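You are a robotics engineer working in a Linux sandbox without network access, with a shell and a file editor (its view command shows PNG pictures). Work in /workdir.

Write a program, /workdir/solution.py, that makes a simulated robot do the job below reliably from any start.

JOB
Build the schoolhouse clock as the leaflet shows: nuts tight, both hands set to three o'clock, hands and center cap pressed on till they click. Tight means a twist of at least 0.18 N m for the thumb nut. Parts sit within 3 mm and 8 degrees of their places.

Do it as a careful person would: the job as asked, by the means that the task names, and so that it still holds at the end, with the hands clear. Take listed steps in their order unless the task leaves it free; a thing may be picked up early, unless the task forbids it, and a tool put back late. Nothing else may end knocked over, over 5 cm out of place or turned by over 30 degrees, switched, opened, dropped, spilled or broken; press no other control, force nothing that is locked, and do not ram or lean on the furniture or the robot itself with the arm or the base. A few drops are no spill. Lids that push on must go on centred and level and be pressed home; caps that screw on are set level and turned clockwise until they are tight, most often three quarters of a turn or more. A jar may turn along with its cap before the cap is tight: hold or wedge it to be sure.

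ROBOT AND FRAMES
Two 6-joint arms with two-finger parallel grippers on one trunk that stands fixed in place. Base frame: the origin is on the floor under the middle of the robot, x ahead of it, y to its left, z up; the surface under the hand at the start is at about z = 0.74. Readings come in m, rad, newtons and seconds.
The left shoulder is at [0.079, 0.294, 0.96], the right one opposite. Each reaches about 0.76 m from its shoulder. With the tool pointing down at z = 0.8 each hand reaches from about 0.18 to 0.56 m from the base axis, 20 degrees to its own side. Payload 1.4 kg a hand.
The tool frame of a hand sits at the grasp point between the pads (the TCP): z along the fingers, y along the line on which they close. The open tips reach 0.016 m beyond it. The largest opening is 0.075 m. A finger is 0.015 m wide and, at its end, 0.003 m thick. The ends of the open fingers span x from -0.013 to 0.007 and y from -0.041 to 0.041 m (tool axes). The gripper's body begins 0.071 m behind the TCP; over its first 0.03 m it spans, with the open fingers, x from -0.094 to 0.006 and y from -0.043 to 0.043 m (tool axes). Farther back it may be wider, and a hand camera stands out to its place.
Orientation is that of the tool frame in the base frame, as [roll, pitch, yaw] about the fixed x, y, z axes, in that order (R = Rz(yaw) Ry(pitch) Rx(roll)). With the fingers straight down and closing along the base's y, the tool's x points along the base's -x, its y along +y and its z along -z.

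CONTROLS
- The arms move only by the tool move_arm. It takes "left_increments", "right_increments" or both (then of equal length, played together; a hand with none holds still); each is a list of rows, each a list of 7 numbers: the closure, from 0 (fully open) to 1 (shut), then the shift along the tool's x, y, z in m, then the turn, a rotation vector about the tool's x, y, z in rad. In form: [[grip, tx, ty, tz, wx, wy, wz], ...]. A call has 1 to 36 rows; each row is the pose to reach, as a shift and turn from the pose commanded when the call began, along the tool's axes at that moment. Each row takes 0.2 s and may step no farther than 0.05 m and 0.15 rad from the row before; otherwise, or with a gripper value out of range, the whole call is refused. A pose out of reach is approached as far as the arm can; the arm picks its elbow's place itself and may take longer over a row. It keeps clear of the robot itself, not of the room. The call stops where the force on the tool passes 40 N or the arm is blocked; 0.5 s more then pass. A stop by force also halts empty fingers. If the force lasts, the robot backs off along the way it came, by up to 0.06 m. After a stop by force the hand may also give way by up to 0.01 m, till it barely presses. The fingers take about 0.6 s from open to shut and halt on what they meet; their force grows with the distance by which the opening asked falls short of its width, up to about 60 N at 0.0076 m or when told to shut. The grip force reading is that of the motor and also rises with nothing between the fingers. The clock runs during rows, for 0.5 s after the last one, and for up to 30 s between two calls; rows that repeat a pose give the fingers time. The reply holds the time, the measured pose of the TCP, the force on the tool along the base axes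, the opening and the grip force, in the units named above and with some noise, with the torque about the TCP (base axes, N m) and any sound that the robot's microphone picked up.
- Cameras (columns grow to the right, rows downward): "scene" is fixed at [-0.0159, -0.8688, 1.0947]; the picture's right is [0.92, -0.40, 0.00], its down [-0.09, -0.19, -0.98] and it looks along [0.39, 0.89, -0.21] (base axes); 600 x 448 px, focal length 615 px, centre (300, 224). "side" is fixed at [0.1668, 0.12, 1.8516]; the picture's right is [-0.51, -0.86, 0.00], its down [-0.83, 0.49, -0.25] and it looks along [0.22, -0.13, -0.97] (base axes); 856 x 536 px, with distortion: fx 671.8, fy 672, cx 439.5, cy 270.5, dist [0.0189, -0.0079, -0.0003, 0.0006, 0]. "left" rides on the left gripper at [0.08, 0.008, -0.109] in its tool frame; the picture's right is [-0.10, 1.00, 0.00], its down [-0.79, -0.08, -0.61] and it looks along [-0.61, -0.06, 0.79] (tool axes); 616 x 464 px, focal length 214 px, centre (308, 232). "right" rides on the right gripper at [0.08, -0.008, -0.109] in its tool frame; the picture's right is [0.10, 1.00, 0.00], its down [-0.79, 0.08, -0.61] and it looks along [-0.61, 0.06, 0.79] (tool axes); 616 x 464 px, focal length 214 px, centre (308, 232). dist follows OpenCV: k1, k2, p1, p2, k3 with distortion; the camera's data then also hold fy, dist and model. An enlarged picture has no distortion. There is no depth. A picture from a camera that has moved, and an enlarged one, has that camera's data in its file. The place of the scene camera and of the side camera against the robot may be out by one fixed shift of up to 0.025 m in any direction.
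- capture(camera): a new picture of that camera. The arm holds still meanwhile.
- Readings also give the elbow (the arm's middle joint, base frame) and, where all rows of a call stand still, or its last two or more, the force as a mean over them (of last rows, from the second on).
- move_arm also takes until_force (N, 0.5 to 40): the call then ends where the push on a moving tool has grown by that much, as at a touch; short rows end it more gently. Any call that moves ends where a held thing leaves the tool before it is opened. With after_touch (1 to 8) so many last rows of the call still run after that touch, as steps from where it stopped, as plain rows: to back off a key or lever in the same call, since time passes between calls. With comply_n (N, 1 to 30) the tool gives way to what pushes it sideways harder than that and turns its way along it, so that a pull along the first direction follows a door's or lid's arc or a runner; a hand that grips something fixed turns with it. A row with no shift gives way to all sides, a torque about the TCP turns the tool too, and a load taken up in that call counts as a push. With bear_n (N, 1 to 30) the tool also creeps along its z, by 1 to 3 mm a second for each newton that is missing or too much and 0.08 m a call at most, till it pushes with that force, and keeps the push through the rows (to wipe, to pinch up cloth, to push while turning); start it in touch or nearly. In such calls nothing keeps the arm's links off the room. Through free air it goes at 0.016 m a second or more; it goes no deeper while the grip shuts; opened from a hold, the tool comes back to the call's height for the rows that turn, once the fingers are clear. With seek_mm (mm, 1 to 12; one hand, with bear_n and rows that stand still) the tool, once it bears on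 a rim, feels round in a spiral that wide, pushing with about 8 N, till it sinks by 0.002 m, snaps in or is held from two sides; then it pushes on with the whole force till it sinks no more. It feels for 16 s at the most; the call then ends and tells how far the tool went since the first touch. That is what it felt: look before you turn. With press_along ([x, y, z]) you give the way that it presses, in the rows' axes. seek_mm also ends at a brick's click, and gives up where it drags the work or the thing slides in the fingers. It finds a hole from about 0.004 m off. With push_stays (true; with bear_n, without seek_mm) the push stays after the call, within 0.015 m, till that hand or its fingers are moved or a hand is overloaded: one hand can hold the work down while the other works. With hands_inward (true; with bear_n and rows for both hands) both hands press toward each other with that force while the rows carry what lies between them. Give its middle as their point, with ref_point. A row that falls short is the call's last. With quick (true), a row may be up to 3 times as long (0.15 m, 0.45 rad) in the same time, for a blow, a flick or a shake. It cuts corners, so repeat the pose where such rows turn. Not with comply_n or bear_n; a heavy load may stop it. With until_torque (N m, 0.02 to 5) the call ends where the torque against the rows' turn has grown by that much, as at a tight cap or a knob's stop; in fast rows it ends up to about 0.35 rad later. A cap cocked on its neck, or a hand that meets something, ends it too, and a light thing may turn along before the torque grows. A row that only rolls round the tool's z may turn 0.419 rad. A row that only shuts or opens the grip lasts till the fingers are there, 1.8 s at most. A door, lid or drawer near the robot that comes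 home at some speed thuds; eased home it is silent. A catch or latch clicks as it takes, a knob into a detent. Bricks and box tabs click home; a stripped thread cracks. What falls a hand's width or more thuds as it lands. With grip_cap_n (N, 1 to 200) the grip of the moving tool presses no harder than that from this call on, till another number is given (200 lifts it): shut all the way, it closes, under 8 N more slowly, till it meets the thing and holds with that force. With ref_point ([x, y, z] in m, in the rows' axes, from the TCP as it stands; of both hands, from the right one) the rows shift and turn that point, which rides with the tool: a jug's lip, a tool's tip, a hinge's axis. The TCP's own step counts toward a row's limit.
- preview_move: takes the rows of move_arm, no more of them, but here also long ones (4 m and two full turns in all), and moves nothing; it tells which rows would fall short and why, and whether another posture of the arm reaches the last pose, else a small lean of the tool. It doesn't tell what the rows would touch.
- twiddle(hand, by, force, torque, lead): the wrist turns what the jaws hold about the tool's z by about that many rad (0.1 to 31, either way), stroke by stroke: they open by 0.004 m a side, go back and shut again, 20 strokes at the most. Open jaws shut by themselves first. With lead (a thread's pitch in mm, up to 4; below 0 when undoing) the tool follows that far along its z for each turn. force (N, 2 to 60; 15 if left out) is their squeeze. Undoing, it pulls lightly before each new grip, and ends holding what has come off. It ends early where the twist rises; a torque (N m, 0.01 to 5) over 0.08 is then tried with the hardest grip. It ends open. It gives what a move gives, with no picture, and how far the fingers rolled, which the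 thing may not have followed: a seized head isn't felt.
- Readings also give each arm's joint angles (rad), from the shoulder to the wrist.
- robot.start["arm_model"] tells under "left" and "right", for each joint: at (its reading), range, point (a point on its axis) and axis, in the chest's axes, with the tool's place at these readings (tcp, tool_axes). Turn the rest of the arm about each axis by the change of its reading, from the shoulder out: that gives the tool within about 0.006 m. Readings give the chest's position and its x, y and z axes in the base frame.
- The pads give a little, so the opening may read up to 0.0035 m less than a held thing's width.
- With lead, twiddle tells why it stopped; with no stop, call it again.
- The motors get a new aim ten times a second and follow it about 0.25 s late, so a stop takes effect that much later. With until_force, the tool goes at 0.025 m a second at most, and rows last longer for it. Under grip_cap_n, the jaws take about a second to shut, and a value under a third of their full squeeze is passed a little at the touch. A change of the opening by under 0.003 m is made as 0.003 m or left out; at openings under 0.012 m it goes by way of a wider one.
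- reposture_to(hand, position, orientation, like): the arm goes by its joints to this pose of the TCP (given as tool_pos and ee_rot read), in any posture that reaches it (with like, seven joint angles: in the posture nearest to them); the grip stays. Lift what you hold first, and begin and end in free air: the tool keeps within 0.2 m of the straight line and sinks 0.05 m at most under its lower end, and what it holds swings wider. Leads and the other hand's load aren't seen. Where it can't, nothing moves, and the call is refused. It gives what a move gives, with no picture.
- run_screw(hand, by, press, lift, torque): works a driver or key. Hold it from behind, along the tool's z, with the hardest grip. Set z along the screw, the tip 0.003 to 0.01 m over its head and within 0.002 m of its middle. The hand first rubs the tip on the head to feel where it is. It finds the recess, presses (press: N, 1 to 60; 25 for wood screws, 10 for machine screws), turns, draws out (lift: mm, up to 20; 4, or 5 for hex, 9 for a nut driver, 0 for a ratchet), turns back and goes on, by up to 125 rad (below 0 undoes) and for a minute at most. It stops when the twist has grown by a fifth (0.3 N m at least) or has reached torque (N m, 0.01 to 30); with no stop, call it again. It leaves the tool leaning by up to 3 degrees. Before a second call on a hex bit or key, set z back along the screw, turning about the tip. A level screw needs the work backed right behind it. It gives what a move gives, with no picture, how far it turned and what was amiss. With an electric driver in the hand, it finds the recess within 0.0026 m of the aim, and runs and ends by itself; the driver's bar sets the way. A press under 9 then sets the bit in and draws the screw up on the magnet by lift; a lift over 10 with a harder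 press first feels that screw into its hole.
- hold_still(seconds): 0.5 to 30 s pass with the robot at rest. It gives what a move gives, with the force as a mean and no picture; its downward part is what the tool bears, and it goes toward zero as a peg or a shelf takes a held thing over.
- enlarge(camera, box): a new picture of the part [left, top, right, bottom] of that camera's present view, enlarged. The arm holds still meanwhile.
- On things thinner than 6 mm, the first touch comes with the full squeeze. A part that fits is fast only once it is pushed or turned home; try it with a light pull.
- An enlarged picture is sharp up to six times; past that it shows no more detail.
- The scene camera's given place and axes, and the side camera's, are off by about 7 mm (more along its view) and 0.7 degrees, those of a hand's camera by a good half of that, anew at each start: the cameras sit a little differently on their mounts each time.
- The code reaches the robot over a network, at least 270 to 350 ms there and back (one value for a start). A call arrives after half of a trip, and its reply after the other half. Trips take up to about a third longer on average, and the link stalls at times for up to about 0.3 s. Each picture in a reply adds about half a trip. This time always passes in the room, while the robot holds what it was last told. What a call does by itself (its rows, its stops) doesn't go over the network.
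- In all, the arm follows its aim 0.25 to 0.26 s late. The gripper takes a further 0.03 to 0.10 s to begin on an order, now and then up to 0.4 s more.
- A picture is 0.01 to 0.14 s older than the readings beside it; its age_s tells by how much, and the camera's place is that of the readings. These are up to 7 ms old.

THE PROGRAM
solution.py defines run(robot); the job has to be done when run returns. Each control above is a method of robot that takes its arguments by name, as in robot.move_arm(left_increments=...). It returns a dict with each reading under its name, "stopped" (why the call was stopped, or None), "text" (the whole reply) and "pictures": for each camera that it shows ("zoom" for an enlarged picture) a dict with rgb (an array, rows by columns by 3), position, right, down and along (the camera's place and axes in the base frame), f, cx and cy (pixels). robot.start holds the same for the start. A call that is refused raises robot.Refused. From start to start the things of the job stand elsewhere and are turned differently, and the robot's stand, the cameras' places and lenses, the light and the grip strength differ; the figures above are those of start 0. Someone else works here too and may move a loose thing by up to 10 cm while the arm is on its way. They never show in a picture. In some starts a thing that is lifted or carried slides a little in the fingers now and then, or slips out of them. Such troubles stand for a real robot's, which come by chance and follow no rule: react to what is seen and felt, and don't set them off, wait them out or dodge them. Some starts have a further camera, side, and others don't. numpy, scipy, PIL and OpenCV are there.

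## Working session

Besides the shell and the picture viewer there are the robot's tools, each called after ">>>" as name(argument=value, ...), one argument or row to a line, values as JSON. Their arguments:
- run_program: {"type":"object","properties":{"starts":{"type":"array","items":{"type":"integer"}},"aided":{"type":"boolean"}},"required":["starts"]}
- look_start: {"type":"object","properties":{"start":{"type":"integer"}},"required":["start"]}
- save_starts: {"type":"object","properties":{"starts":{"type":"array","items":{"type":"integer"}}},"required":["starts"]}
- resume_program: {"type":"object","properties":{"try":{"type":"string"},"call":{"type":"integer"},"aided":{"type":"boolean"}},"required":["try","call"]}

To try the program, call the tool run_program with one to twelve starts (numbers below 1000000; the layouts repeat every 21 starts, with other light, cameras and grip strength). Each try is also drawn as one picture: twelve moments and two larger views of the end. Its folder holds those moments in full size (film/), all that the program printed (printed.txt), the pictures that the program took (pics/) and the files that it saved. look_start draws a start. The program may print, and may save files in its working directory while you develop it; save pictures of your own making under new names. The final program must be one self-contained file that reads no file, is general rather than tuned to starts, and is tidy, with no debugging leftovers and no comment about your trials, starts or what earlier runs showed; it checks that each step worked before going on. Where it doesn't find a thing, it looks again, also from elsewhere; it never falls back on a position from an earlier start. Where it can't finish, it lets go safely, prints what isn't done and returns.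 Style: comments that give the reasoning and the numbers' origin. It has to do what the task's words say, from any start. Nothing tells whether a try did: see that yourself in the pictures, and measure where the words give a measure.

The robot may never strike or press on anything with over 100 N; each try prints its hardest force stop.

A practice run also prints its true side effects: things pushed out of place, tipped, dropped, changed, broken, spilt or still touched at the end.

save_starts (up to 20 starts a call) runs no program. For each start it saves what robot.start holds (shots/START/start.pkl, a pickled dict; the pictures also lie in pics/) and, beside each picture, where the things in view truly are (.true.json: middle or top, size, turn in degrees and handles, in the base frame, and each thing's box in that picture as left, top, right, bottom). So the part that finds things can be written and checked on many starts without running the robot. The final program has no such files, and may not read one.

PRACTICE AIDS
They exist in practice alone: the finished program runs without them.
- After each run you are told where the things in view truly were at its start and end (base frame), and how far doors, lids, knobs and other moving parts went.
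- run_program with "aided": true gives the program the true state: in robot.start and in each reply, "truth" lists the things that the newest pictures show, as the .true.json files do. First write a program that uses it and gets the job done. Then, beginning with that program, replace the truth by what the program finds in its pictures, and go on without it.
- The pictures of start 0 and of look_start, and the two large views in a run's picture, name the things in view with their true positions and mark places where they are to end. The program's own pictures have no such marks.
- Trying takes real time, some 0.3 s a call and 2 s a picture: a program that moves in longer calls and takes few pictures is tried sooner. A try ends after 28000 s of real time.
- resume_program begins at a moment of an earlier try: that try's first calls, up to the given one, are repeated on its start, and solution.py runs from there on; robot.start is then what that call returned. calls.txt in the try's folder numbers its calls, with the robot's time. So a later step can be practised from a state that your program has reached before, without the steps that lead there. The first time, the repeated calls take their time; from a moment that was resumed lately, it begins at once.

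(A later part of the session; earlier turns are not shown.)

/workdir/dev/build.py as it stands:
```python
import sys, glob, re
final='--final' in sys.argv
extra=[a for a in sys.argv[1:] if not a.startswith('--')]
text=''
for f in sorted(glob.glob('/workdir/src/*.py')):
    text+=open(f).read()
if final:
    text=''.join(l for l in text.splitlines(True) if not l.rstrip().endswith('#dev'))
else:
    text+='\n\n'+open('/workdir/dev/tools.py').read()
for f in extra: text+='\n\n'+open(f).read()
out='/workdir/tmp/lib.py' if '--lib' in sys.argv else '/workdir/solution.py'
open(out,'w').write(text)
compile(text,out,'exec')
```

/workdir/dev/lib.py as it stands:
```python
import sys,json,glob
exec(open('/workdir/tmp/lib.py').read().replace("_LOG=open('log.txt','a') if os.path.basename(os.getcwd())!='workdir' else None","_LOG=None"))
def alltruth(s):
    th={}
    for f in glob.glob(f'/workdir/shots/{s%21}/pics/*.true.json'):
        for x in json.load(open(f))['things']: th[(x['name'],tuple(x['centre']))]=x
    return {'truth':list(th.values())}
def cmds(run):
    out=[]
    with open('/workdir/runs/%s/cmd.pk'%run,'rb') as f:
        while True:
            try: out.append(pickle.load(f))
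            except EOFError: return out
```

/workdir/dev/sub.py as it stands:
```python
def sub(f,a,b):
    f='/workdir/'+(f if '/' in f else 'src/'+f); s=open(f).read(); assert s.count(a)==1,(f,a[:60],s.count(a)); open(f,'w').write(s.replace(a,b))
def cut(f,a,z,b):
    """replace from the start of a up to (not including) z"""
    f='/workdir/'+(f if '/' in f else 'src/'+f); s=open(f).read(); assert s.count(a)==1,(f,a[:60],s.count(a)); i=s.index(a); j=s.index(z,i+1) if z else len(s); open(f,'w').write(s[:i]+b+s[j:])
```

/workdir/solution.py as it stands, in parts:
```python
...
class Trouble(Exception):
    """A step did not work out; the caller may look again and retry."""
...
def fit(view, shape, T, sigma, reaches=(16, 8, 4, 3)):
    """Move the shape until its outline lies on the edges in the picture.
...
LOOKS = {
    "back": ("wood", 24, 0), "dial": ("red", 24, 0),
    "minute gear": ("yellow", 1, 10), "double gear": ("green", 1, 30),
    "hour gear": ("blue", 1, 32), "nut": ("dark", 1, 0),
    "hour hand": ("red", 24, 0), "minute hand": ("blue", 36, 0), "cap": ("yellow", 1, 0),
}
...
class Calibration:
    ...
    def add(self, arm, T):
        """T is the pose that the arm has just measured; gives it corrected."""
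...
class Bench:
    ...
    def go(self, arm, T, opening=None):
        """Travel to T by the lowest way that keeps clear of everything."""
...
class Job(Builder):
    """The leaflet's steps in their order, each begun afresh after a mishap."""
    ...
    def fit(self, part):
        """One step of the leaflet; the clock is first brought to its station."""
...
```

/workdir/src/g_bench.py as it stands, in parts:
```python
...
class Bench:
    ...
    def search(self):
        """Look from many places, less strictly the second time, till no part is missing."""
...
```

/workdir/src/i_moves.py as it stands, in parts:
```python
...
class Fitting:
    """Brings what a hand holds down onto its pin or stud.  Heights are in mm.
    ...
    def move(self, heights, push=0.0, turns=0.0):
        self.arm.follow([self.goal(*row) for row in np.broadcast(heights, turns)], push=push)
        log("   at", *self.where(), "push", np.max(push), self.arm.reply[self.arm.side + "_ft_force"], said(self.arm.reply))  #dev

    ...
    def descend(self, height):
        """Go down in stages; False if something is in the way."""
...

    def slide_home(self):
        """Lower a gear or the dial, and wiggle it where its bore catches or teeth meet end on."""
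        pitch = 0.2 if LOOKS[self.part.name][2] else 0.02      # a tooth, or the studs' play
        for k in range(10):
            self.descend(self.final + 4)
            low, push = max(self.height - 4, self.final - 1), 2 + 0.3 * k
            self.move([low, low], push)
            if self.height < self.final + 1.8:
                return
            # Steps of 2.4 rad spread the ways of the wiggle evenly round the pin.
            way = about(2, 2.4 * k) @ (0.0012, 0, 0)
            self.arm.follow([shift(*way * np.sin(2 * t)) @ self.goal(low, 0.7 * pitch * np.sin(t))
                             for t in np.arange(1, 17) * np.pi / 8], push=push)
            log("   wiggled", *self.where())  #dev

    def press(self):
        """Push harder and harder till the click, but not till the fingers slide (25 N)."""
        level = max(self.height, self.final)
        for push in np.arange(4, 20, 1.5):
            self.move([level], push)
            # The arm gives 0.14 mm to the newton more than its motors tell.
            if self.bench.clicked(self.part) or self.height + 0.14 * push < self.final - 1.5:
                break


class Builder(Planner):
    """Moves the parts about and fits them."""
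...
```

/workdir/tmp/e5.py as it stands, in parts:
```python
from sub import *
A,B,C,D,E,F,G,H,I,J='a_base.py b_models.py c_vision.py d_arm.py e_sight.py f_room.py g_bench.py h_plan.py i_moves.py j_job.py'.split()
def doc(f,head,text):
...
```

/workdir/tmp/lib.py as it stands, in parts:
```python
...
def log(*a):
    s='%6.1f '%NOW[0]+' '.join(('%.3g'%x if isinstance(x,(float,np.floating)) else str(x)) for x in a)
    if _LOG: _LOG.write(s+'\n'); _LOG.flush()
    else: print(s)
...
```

>>> run_program(
  starts=[99,104,102,97,64,66,95,103],
)

```text
start 99: the program ran to its end; ended at 491 s after 321 calls; force stops 0; side effects: none; picture: runs/047_start99/film.png
truly, at the start (base frame, m): clock back middle [0.478, 0.026, 0.77], turned -7.0 degrees; minute gear middle [0.509, -0.113, 0.763], turned -145.0 degrees; double gear middle [0.628, 0.06, 0.747], turned 83.0 degrees; hour gear middle [0.597, -0.127, 0.755], turned -23.0 degrees; clock dial middle [0.427, 0.242, 0.746], turned 96.0 degrees; thumb nut middle [0.421, -0.134, 0.745], turned 26.0 degrees; thumb nut middle [0.664, -0.181, 0.745], turned 94.0 degrees; thumb nut middle [0.341, 0.02, 0.745], turned 116.0 degrees; short hour hand middle [0.501, -0.193, 0.744], turned 48.0 degrees; long minute hand middle [0.334, -0.057, 0.744], turned 156.0 degrees; center cap middle [0.44, -0.236, 0.745], turned 84.0 degrees; blue bead middle [0.415, -0.316, 0.748], turned -90.0 degrees; yellow bead middle [0.481, -0.316, 0.748], turned -90.0 degrees; yellow bead middle [0.415, -0.382, 0.748], turned -90.0 degrees; red bead middle [0.547, -0.316, 0.748], turned -90.0 degrees; blue bead middle [0.481, -0.382, 0.748], turned -90.0 degrees
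truly, at the end (base frame, m): clock back middle [0.364, -0.08, 0.77], turned -28.0 degrees; minute gear middle [0.354, -0.099, 0.771], turned 131.0 degrees; double gear middle [0.383, -0.114, 0.755], turned 75.0 degrees; hour gear middle [0.355, -0.099, 0.77], turned -19.0 degrees; clock dial middle [0.427, 0.242, 0.746], turned 96.0 degrees; thumb nut middle [0.349, -0.478, 0.745], turned -34.0 degrees; thumb nut middle [0.664, -0.181, 0.745], turned 94.0 degrees; thumb nut middle [0.341, 0.021, 0.745], turned 116.0 degrees; short hour hand middle [0.501, -0.193, 0.744], turned 48.0 degrees; long minute hand middle [0.338, -0.242, 0.744], turned 21.0 degrees; center cap middle [0.44, -0.236, 0.745], turned 84.0 degrees; blue bead middle [0.415, -0.316, 0.748], turned -90.0 degrees; yellow bead middle [0.415, -0.382, 0.748], turned -90.0 degrees; red bead middle [0.415, -0.448, 0.748], turned -90.0 degrees; yellow bead middle [0.481, -0.316, 0.748], turned -90.0 degrees; blue bead middle [0.481, -0.382, 0.748], turned -90.0 degrees
trouble: 430 the clock is not where it was
The clock is built.

start 104: the program ran to its end; ended at 403 s after 264 calls; force stops 0; side effects: none; picture: runs/047_start104/film.png
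truly, at the start (base frame, m): clock back middle [0.442, 0.126, 0.77], turned -98.0 degrees; minute gear middle [0.272, 0.136, 0.763], turned 65.0 degrees; double gear middle [0.622, -0.259, 0.747], turned -163.0 degrees; hour gear middle [0.305, -0.022, 0.755], turned -166.0 degrees; clock dial middle [0.502, 0.333, 0.746], turned -96.0 degrees; thumb nut middle [0.489, -0.034, 0.745], turned 86.0 degrees; thumb nut middle [0.28, -0.111, 0.745], turned -160.0 degrees; thumb nut middle [0.285, 0.186, 0.745], turned -51.0 degrees; short hour hand middle [0.425, -0.125, 0.744], turned 92.0 degrees; long minute hand middle [0.314, 0.348, 0.744], turned 137.0 degrees; center cap middle [0.557, -0.003, 0.745], turned -158.0 degrees; blue bead middle [0.365, -0.216, 0.748], turned -90.0 degrees; yellow bead middle [0.431, -0.216, 0.748], turned -90.0 degrees; yellow bead middle [0.365, -0.282, 0.748], turned -90.0 degrees; blue bead middle [0.431, -0.282, 0.748], turned -90.0 degrees; red bead middle [0.497, -0.216, 0.748], turned -90.0 degrees
truly, at the end (base frame, m): clock back middle [0.416, 0.088, 0.77], turned -116.0 degrees; minute gear middle [0.397, 0.097, 0.771], turned 23.0 degrees; double gear middle [0.383, 0.068, 0.755], turned -103.0 degrees; hour gear middle [0.397, 0.097, 0.77], turned 173.0 degrees; clock dial middle [0.502, 0.333, 0.746], turned -96.0 degrees; thumb nut middle [0.489, -0.034, 0.745], turned 86.0 degrees; thumb nut middle [0.28, -0.111, 0.745], turned -160.0 degrees; thumb nut middle [0.285, 0.186, 0.745], turned -51.0 degrees; short hour hand middle [0.425, -0.125, 0.744], turned 92.0 degrees; long minute hand middle [0.314, 0.348, 0.744], turned 137.0 degrees; center cap middle [0.557, -0.003, 0.745], turned -158.0 degrees; yellow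 bead middle [0.365, -0.282, 0.748], turned -90.0 degrees; red bead middle [0.365, -0.348, 0.748], turned -90.0 degrees; blue bead middle [0.365, -0.216, 0.748], turned -90.0 degrees; blue bead middle [0.431, -0.282, 0.748], turned -90.0 degrees; green bead middle [0.431, -0.348, 0.748], turned -90.0 degrees
The clock is built.

start 102: the program ran to its end; ended at 509 s after 334 calls; force stops 0; side effects: none; picture: runs/047_start102/film.png
truly, at the start (base frame, m): clock back middle [0.531, 0.02, 0.77], turned -90.0 degrees; minute gear middle [0.713, -0.245, 0.763], turned 126.0 degrees; double gear middle [0.582, -0.19, 0.747], turned -169.0 degrees; hour gear middle [0.494, -0.152, 0.755], turned 152.0 degrees; clock dial middle [0.545, 0.232, 0.746], turned 100.0 degrees; thumb nut middle [0.496, -0.267, 0.745], turned -114.0 degrees; thumb nut middle [0.375, -0.258, 0.745], turned -12.0 degrees; thumb nut middle [0.408, 0.046, 0.745], turned 99.0 degrees; short hour hand middle [0.658, 0.021, 0.744], turned 91.0 degrees; long minute hand middle [0.354, -0.014, 0.744], turned -19.0 degrees; center cap middle [0.396, 0.114, 0.745], turned -164.0 degrees; blue bead middle [0.415, -0.316, 0.748], turned -90.0 degrees; yellow bead middle [0.481, -0.316, 0.748], turned -90.0 degrees; yellow bead middle [0.415, -0.382, 0.748], turned -90.0 degrees; red bead middle [0.547, -0.316, 0.748], turned -90.0 degrees; blue bead middle [0.481, -0.382, 0.748], turned -90.0 degrees
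truly, at the end (base frame, m): clock back middle [0.403, -0.043, 0.77], turned -68.0 degrees; minute gear middle [0.384, -0.051, 0.771], turned 172.0 degrees; double gear middle [0.396, -0.081, 0.755], turned 21.0 degrees; hour gear middle [0.384, -0.051, 0.77], turned 112.0 degrees; clock dial middle [0.545, 0.232, 0.746], turned 100.0 degrees; thumb nut middle [0.496, -0.267, 0.745], turned -114.0 degrees; thumb nut middle [0.375, -0.258, 0.745], turned -12.0 degrees; thumb nut middle [0.361, -0.375, 0.745], turned 69.0 degrees; short hour hand middle [0.623, -0.052, 0.744], turned 88.0 degrees; long minute hand middle [0.46, -0.225, 0.744], turned -79.0 degrees; center cap middle [0.396, 0.114, 0.745], turned -164.0 degrees; blue bead middle [0.415, -0.316, 0.748], turned -90.0 degrees; yellow bead middle [0.415, -0.382, 0.748], turned -90.0 degrees; red bead middle [0.415, -0.448, 0.748], turned -90.0 degrees; yellow bead middle [0.481, -0.316, 0.748], turned -90.0 degrees; blue bead middle [0.481, -0.382, 0.748], turned -90.0 degrees
trouble: 456 the clock is not where it was
The clock is built.

start 97: the program ran to its end; ended at 549 s after 340 calls; force stops 0; side effects: none; picture: runs/047_start97/film.png
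truly, at the start (base frame, m): clock back middle [0.595, 0.167, 0.77], turned -176.0 degrees; minute gear middle [0.469, 0.137, 0.763], turned 10.0 degrees; double gear middle [0.391, -0.084, 0.747], turned 13.0 degrees; hour gear middle [0.565, -0.01, 0.755], turned -177.0 degrees; clock dial middle [0.557, 0.41, 0.746], turned -31.0 degrees; thumb nut middle [0.362, 0.051, 0.745], turned 135.0 degrees; thumb nut middle [0.52, -0.118, 0.745], turned -99.0 degrees; thumb nut middle [0.393, 0.117, 0.745], turned -116.0 degrees; short hour hand middle [0.479, 0.026, 0.744], turned 161.0 degrees; long minute hand middle [0.358, 0.345, 0.744], turned -58.0 degrees; center cap middle [0.377, -0.021, 0.745], turned -121.0 degrees; top bar middle [0.4, -0.45, 0.748], turned -90.0 degrees; middle beam middle [0.465, -0.45, 0.746], turned -90.0 degrees; red bead middle [0.415, -0.298, 0.748], turned -90.0 degrees; green bead middle [0.481, -0.298, 0.748], turned -90.0 degrees; yellow bead middle [0.415, -0.232, 0.748], turned -90.0 degrees
truly, at the end (base frame, m): clock back middle [0.388, 0.072, 0.77], turned -139.0 degrees; minute gear middle [0.375, 0.088, 0.771], turned 75.0 degrees; double gear middle [0.351, 0.066, 0.755], turned 54.0 degrees; hour gear middle [0.374, 0.088, 0.77], turned -139.0 degrees; clock dial middle [0.557, 0.41, 0.746], turned -31.0 degrees; thumb nut middle [0.478, 0.29, 0.745], turned 164.0 degrees; thumb nut middle [0.52, -0.118, 0.745], turned -99.0 degrees; thumb nut middle [0.416, 0.327, 0.745], turned -87.0 degrees; short hour hand middle [0.392, 0.404, 0.744], turned -154.0 degrees; long minute hand middle [0.358, 0.345, 0.744], turned -58.0 degrees; center cap middle [0.377, -0.021, 0.745], turned -121.0 degrees; red bead middle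 [0.415, -0.298, 0.748], turned -90.0 degrees; yellow bead middle [0.415, -0.232, 0.748], turned -90.0 degrees; blue bead middle [0.415, -0.166, 0.748], turned -90.0 degrees; top bar middle [0.4, -0.45, 0.748], turned -90.0 degrees; green bead middle [0.481, -0.298, 0.748], turned -90.0 degrees
The clock is built.

start 64: the program ran to its end; ended at 590 s after 349 calls; force stops 0; side effects: none; picture: runs/047_start64/film.png
truly, at the start (base frame, m): clock back middle [0.587, 0.066, 0.77], turned -93.0 degrees; minute gear middle [0.355, 0.152, 0.763], turned -99.0 degrees; double gear middle [0.646, 0.291, 0.747], turned 170.0 degrees; hour gear middle [0.587, -0.139, 0.755], turned 84.0 degrees; clock dial middle [0.512, 0.334, 0.746], turned 0.0 degrees; thumb nut middle [0.38, -0.151, 0.745], turned -90.0 degrees; thumb nut middle [0.507, -0.097, 0.745], turned 68.0 degrees; thumb nut middle [0.435, 0.158, 0.745], turned -145.0 degrees; short hour hand middle [0.369, 0.075, 0.744], turned -65.0 degrees; long minute hand middle [0.378, 0.249, 0.744], turned 132.0 degrees; center cap middle [0.423, 0.053, 0.745], turned -152.0 degrees; blue bead middle [0.415, -0.216, 0.748], turned -90.0 degrees; yellow bead middle [0.481, -0.216, 0.748], turned -90.0 degrees; yellow bead middle [0.415, -0.282, 0.748], turned -90.0 degrees; blue bead middle [0.481, -0.282, 0.748], turned -90.0 degrees; red bead middle [0.547, -0.216, 0.748], turned -90.0 degrees
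truly, at the end (base frame, m): clock back middle [0.387, -0.1, 0.77], turned -138.0 degrees; minute gear middle [0.373, -0.085, 0.771], turned -104.0 degrees; double gear middle [0.349, -0.106, 0.755], turned 31.0 degrees; hour gear middle [0.373, -0.085, 0.77], turned 111.0 degrees; clock dial middle [0.512, 0.334, 0.746], turned 0.0 degrees; thumb nut middle [0.341, -0.21, 0.745], turned -105.0 degrees; thumb nut middle [0.357, -0.305, 0.745], turned -37.0 degrees; thumb nut middle [0.435, 0.158, 0.745], turned -145.0 degrees; short hour hand middle [0.369, 0.075, 0.744], turned -65.0 degrees; long minute hand middle [0.378, 0.249, 0.744], turned 132.0 degrees; center cap middle [0.335, 0.058, 0.745], turned 148.0 degrees; yellow bead middle [0.415, -0.282, 0.748], turned -90.0 degrees; red bead middle [0.415, -0.348, 0.748], turned -90.0 degrees; blue bead middle [0.415, -0.216, 0.748], turned -90.0 degrees; blue bead middle [0.481, -0.282, 0.748], turned -90.0 degrees; green bead middle [0.481, -0.348, 0.748], turned -90.0 degrees
The clock is built.

start 66: the program ran to its end; ended at 397 s after 260 calls; force stops 0; side effects: none; picture: runs/047_start66/film.png
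truly, at the start (base frame, m): clock back middle [0.445, 0.134, 0.77], turned 0.0 degrees; minute gear middle [0.61, 0.045, 0.763], turned -128.0 degrees; double gear middle [0.557, -0.025, 0.747], turned 71.0 degrees; hour gear middle [0.537, -0.128, 0.755], turned -82.0 degrees; clock dial middle [0.591, 0.338, 0.746], turned -98.0 degrees; thumb nut middle [0.579, 0.106, 0.745], turned -43.0 degrees; thumb nut middle [0.453, -0.031, 0.745], turned -159.0 degrees; thumb nut middle [0.432, -0.105, 0.745], turned 120.0 degrees; short hour hand middle [0.665, -0.118, 0.744], turned -131.0 degrees; long minute hand middle [0.376, 0.344, 0.744], turned -29.0 degrees; center cap middle [0.582, 0.21, 0.745], turned 62.0 degrees; top bar middle [0.4, -0.5, 0.748], turned -90.0 degrees; red bead middle [0.415, -0.348, 0.748], turned -90.0 degrees; yellow bead middle [0.415, -0.282, 0.748], turned -90.0 degrees; middle beam middle [0.465, -0.5, 0.746], turned -90.0 degrees; green bead middle [0.481, -0.348, 0.748], turned -90.0 degrees
truly, at the end (base frame, m): clock back middle [0.396, 0.09, 0.77], turned -65.0 degrees; minute gear middle [0.377, 0.082, 0.771], turned 165.0 degrees; double gear middle [0.39, 0.052, 0.755], turned -177.0 degrees; hour gear middle [0.376, 0.081, 0.77], turned -15.0 degrees; clock dial middle [0.591, 0.338, 0.746], turned -98.0 degrees; thumb nut middle [0.579, 0.106, 0.745], turned -43.0 degrees; thumb nut middle [0.453, -0.031, 0.745], turned -159.0 degrees; thumb nut middle [0.432, -0.105, 0.745], turned 120.0 degrees; short hour hand middle [0.665, -0.118, 0.744], turned -131.0 degrees; long minute hand middle [0.376, 0.344, 0.744], turned -29.0 degrees; center cap middle [0.582, 0.21, 0.745], turned 62.0 degrees; yellow bead middle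 [0.415, -0.282, 0.748], turned -90.0 degrees; red bead middle [0.415, -0.348, 0.748], turned -90.0 degrees; blue bead middle [0.415, -0.216, 0.748], turned -90.0 degrees; blue bead middle [0.481, -0.282, 0.748], turned -90.0 degrees; green bead middle [0.481, -0.348, 0.748], turned -90.0 degrees
The clock is built.

start 95: the program ran to its end; ended at 451 s after 290 calls; force stops 0; side effects: none; picture: runs/047_start95/film.png
truly, at the start (base frame, m): clock back middle [0.481, 0.128, 0.77], turned -89.0 degrees; minute gear middle [0.629, 0.146, 0.763], turned -14.0 degrees; double gear middle [0.321, 0.067, 0.747], turned -120.0 degrees; hour gear middle [0.523, -0.117, 0.755], turned 3.0 degrees; clock dial middle [0.459, 0.314, 0.746], turned -93.0 degrees; thumb nut middle [0.347, 0.137, 0.745], turned 110.0 degrees; thumb nut middle [0.579, -0.028, 0.745], turned 37.0 degrees; thumb nut middle [0.334, 0.188, 0.745], turned -60.0 degrees; short hour hand middle [0.626, -0.136, 0.744], turned -30.0 degrees; long minute hand middle [0.305, 0.254, 0.744], turned -79.0 degrees; center cap middle [0.328, -0.016, 0.745], turned -68.0 degrees; blue bead middle [0.365, -0.216, 0.748], turned -90.0 degrees; yellow bead middle [0.431, -0.216, 0.748], turned -90.0 degrees; yellow bead middle [0.365, -0.282, 0.748], turned -90.0 degrees; blue bead middle [0.431, -0.282, 0.748], turned -90.0 degrees; red bead middle [0.497, -0.216, 0.748], turned -90.0 degrees
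truly, at the end (base frame, m): clock back middle [0.368, -0.063, 0.77], turned -112.0 degrees; minute gear middle [0.348, -0.056, 0.771], turned -56.0 degrees; double gear middle [0.336, -0.085, 0.755], turned 110.0 degrees; hour gear middle [0.348, -0.056, 0.77], turned 125.0 degrees; clock dial middle [0.459, 0.314, 0.746], turned -93.0 degrees; thumb nut middle [0.347, 0.137, 0.745], turned 110.0 degrees; thumb nut middle [0.579, -0.028, 0.745], turned 37.0 degrees; thumb nut middle [0.334, 0.188, 0.745], turned -60.0 degrees; short hour hand middle [0.626, -0.136, 0.744], turned -30.0 degrees; long minute hand middle [0.305, 0.254, 0.744], turned -79.0 degrees; center cap middle [0.289, 0.071, 0.745], turned -50.0 degrees; yellow bead middle [0.365, -0.282, 0.748], turned -90.0 degrees; red bead middle [0.365, -0.348, 0.748], turned -90.0 degrees; blue bead middle [0.365, -0.216, 0.748], turned -90.0 degrees; blue bead middle [0.431, -0.282, 0.748], turned -90.0 degrees; green bead middle [0.431, -0.348, 0.748], turned -90.0 degrees
trouble: 400 the clock is not where it was
The clock is built.

start 103: the program ran to its end; ended at 533 s after 329 calls; force stops 0; side effects: none; picture: runs/047_start103/film.png
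truly, at the start (base frame, m): clock back middle [0.547, 0.126, 0.77], turned -104.0 degrees; minute gear middle [0.536, -0.067, 0.763], turned 169.0 degrees; double gear middle [0.662, -0.089, 0.747], turned -86.0 degrees; hour gear middle [0.713, -0.219, 0.755], turned 47.0 degrees; clock dial middle [0.586, 0.341, 0.746], turned -79.0 degrees; thumb nut middle [0.353, 0.161, 0.745], turned 21.0 degrees; thumb nut middle [0.373, 0.011, 0.745], turned -123.0 degrees; thumb nut middle [0.416, -0.082, 0.745], turned -164.0 degrees; short hour hand middle [0.47, -0.045, 0.744], turned -72.0 degrees; long minute hand middle [0.414, 0.28, 0.744], turned 102.0 degrees; center cap middle [0.359, 0.096, 0.745], turned -92.0 degrees; top bar middle [0.4, -0.5, 0.748], turned -90.0 degrees; red bead middle [0.415, -0.348, 0.748], turned -90.0 degrees; yellow bead middle [0.415, -0.282, 0.748], turned -90.0 degrees; middle beam middle [0.465, -0.5, 0.746], turned -90.0 degrees; green bead middle [0.481, -0.348, 0.748], turned -90.0 degrees
truly, at the end (base frame, m): clock back middle [0.361, -0.101, 0.77], turned -135.0 degrees; minute gear middle [0.347, -0.086, 0.771], turned 126.0 degrees; double gear middle [0.324, -0.109, 0.755], turned -79.0 degrees; hour gear middle [0.347, -0.086, 0.77], turned 66.0 degrees; clock dial middle [0.586, 0.341, 0.746], turned -79.0 degrees; thumb nut middle [0.353, 0.161, 0.745], turned 21.0 degrees; thumb nut middle [0.353, -0.289, 0.745], turned -168.0 degrees; thumb nut middle [0.353, -0.218, 0.745], turned 167.0 degrees; short hour hand middle [0.342, -0.355, 0.744], turned -147.0 degrees; long minute hand middle [0.414, 0.28, 0.744], turned 102.0 degrees; center cap middle [0.359, 0.096, 0.745], turned -92.0 degrees; yellow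 bead middle [0.415, -0.282, 0.748], turned -90.0 degrees; red bead middle [0.415, -0.348, 0.748], turned -90.0 degrees; blue bead middle [0.415, -0.216, 0.748], turned -90.0 degrees; blue bead middle [0.481, -0.282, 0.748], turned -90.0 degrees; green bead middle [0.481, -0.348, 0.748], turned -90.0 degrees
The clock is built.
```

```bash
cd /workdir; for v in A B C; do for g in double hour; do echo -n "$g $v: "; grep -h "HOME $g gear $v" runs/047_start*/log.txt | awk '{printf "%.1f/%.0fs ", $6,$7}'; echo; done; done; grep -h TROUBLE runs/047*/log.txt
```

```text
double A: 0.3/3s -0.0/5s -0.0/4s 0.2/6s 0.4/2s 0.1/4s -0.0/5s 0.5/1s 
hour A: -1.7/33s -1.0/23s 0.3/8s 0.9/13s 1.8/25s -0.6/10s 0.5/38s 0.0/8s -0.2/22s 1.2/11s -0.8/30s 0.1/44s -0.2/12s 0.1/12s -0.6/12s 
double B: -0.7/4s 0.2/2s -0.1/4s 0.7/2s -0.4/10s -0.1/10s 0.1/9s -0.3/4s 
hour B: -0.6/6s 0.4/13s 0.1/20s -0.4/34s 0.8/8s 1.6/75s -0.1/14s -0.6/14s 1.2/19s 0.4/16s 0.4/39s -0.2/14s -0.3/13s 
double C: 1.3/7s -0.5/7s -0.6/4s 0.3/13s -0.7/5s -0.1/12s 0.1/7s -0.0/7s 
hour C: -1.3/27s -0.8/23s 0.7/25s -0.5/21s -0.8/16s 0.2/24s 0.6/17s -1.4/22s 1.0/15s 0.2/21s 0.9/11s 0.1/11s -0.0/11s 
 456.4 TROUBLE the clock is not where it was
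 400.5 TROUBLE the clock is not where it was
 430.3 TROUBLE the clock is not where it was
```

```bash
cd /workdir && cat > tmp/g2.py <<'E'
import glob,re,numpy as np
out={}
for f in sorted(glob.glob('runs/047_start*/log.txt')):
    last=None;v=None
    for l in open(f):
        m=re.search(r' clock \S+ \[(.*)\]',l)
        if m:
            c=np.array(m.group(1).split(),float)
            if v: out.setdefault(v,[]).append('%.0fmm/%.0f°'%(np.hypot(*(c-last)[:2]),abs(c[5]-last[5]))); v=None
            last=c
        m=re.search(r'HOME (\w+) gear (\w)',l)
        if m: v=m.group(1)+m.group(2)
for k in sorted(out): print(k,' '.join(out[k]))
E
python3 tmp/g2.py
```

```text
doubleA 1mm/1° 5mm/0° 2mm/0° 2mm/0° 2mm/0° 1mm/0° 1mm/0° 7mm/1°
doubleB 2mm/0° 1mm/1° 3mm/0° 2mm/0° 3mm/1° 3mm/0° 2mm/0° 7mm/2°
doubleC 1mm/1° 2mm/0° 2mm/0° 2mm/0° 1mm/0° 1mm/0° 2mm/0° 10mm/2°
hourA 4mm/1° 1mm/9° 7mm/2° 8mm/3° 1mm/9° 0mm/0° 5mm/1° 5mm/1° 4mm/8° 4mm/0° 5mm/10° 6mm/10° 7mm/2° 5mm/5° 10mm/4°
hourB 2mm/0° 7mm/8° 9mm/9° 1mm/0° 0mm/0° 8mm/4° 6mm/6° 8mm/2° 8mm/1° 6mm/0° 9mm/5° 8mm/1° 5mm/4°
hourC 3mm/6° 9mm/6° 10mm/2° 0mm/0° 1mm/8° 8mm/2° 9mm/0° 4mm/5° 2mm/9° 3mm/1° 5mm/0° 7mm/1° 7mm/0°
```

```bash
cd /workdir && cat > tmp/e.py <<'E'
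from sub import *
cut('i_moves.py','    def slide_home(self):','    def press(self):','''    def slide_home(self):
        """Lower a gear or the dial, turning it to and fro till its teeth or holes fit.

        What still hangs after that may well drop by itself once it is let go.
        """
        pitch = 0.2 if LOOKS[self.part.name][2] else 0.02      # a tooth, or the studs' play
        for k, turn in enumerate((0, 0.5, 1, 1.5, 0.5, -0.5, -1, -1.5, 0, 1, 2, 0, -2, 0)):
            self.descend(self.final + 4)
            # Teeth meet 8.4 mm over the seat at most; higher up it is the bore that catches.
            if self.height > self.final + 10:
                # Steps of 2.4 rad spread the tries evenly round the pin.
                self.wanted = 0.8 * np.array([np.cos(2.4 * k), np.sin(2.4 * k)])
                self.move([self.height + 2])
            self.move([max(self.height - 4, self.final - 1)] * 2, 2 + 0.3 * k, turn * pitch)
            if self.height < self.final + 1.8:
                return

''')
E
PYTHONPATH=dev python3 tmp/e.py; sed -n '/def fit_nut/,$p' src/i_moves.py | head -60 >/dev/null
cat > dev/x25.py <<'E'
# whole job with injected mishaps
_START=int(os.path.basename(os.getcwd()).split('start')[-1]) if 'start' in os.path.basename(os.getcwd()) else 0
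_once=set()
def _first(key):
    new=key not in _once; _once.add(key); return new
K=_START%4
# 0, 2: a hand goes on at a wrong angle
_init=Fitting.__init__
def _init2(self,bench,arm,part,place,turn):
    if K in (0,2) and part.name.endswith('hand') and _first('turn'+part.name): turn=turn+(0.17 if K==0 else -0.17)
    # 1: the first nut is first set down 2.5 mm off
    _init(self,bench,arm,part,place,turn)
    if K==1 and part.name=='nut' and _first('off'): self.wanted=np.array([2.6,0.])
Fitting.__init__=_init2
# 1, 3: weak press, so that tamp is needed
_press=Fitting.press
def _press2(self):
    if K in (1,2): self.move([max(self.height, self.final)], 3)
    else: _press(self)
Fitting.press=_press2
# 1, 3: a mishap amid the strokes of the second nut; 0: a mishap after the first nut is tight
_grip=Builder.grip
def _grip2(self,arm,part,T,H):
    _grip(self,arm,part,T,H)
    if K in (1,3) and part.name=='nut' and part.strokes==4 and sum(p.done for p in self.parts)==5 and _first('stroke'): raise Trouble('injected in stroke')
Builder.grip=_grip2
_screw=Builder.screw_down
def _screw2(self,arm,nut):
    _screw(self,arm,nut)
    if K==0 and _first('tight'): raise Trouble('injected when tight')
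Builder.screw_down=_screw2
# 3: the minute hand counts as wrong at the end; 2: the clock counts as off its station before the hour hand
_finish=Job.finish
def _finish2(self):
    if K==3 and _first('finish'): self.parts[-2].done=False
    _finish(self)
Job.finish=_finish2
_fit=Job.fit
def _fit2(self,part):
    if K==2 and part.name=='hour hand' and _first('station'): self.station=self.station+(-0.03,0)
    _fit(self,part)
Job.fit=_fit2
E
python3 dev/build.py dev/x25.py; python3 -c "import ast;ast.parse(open('solution.py').read())"
```

```text
(no output)
```

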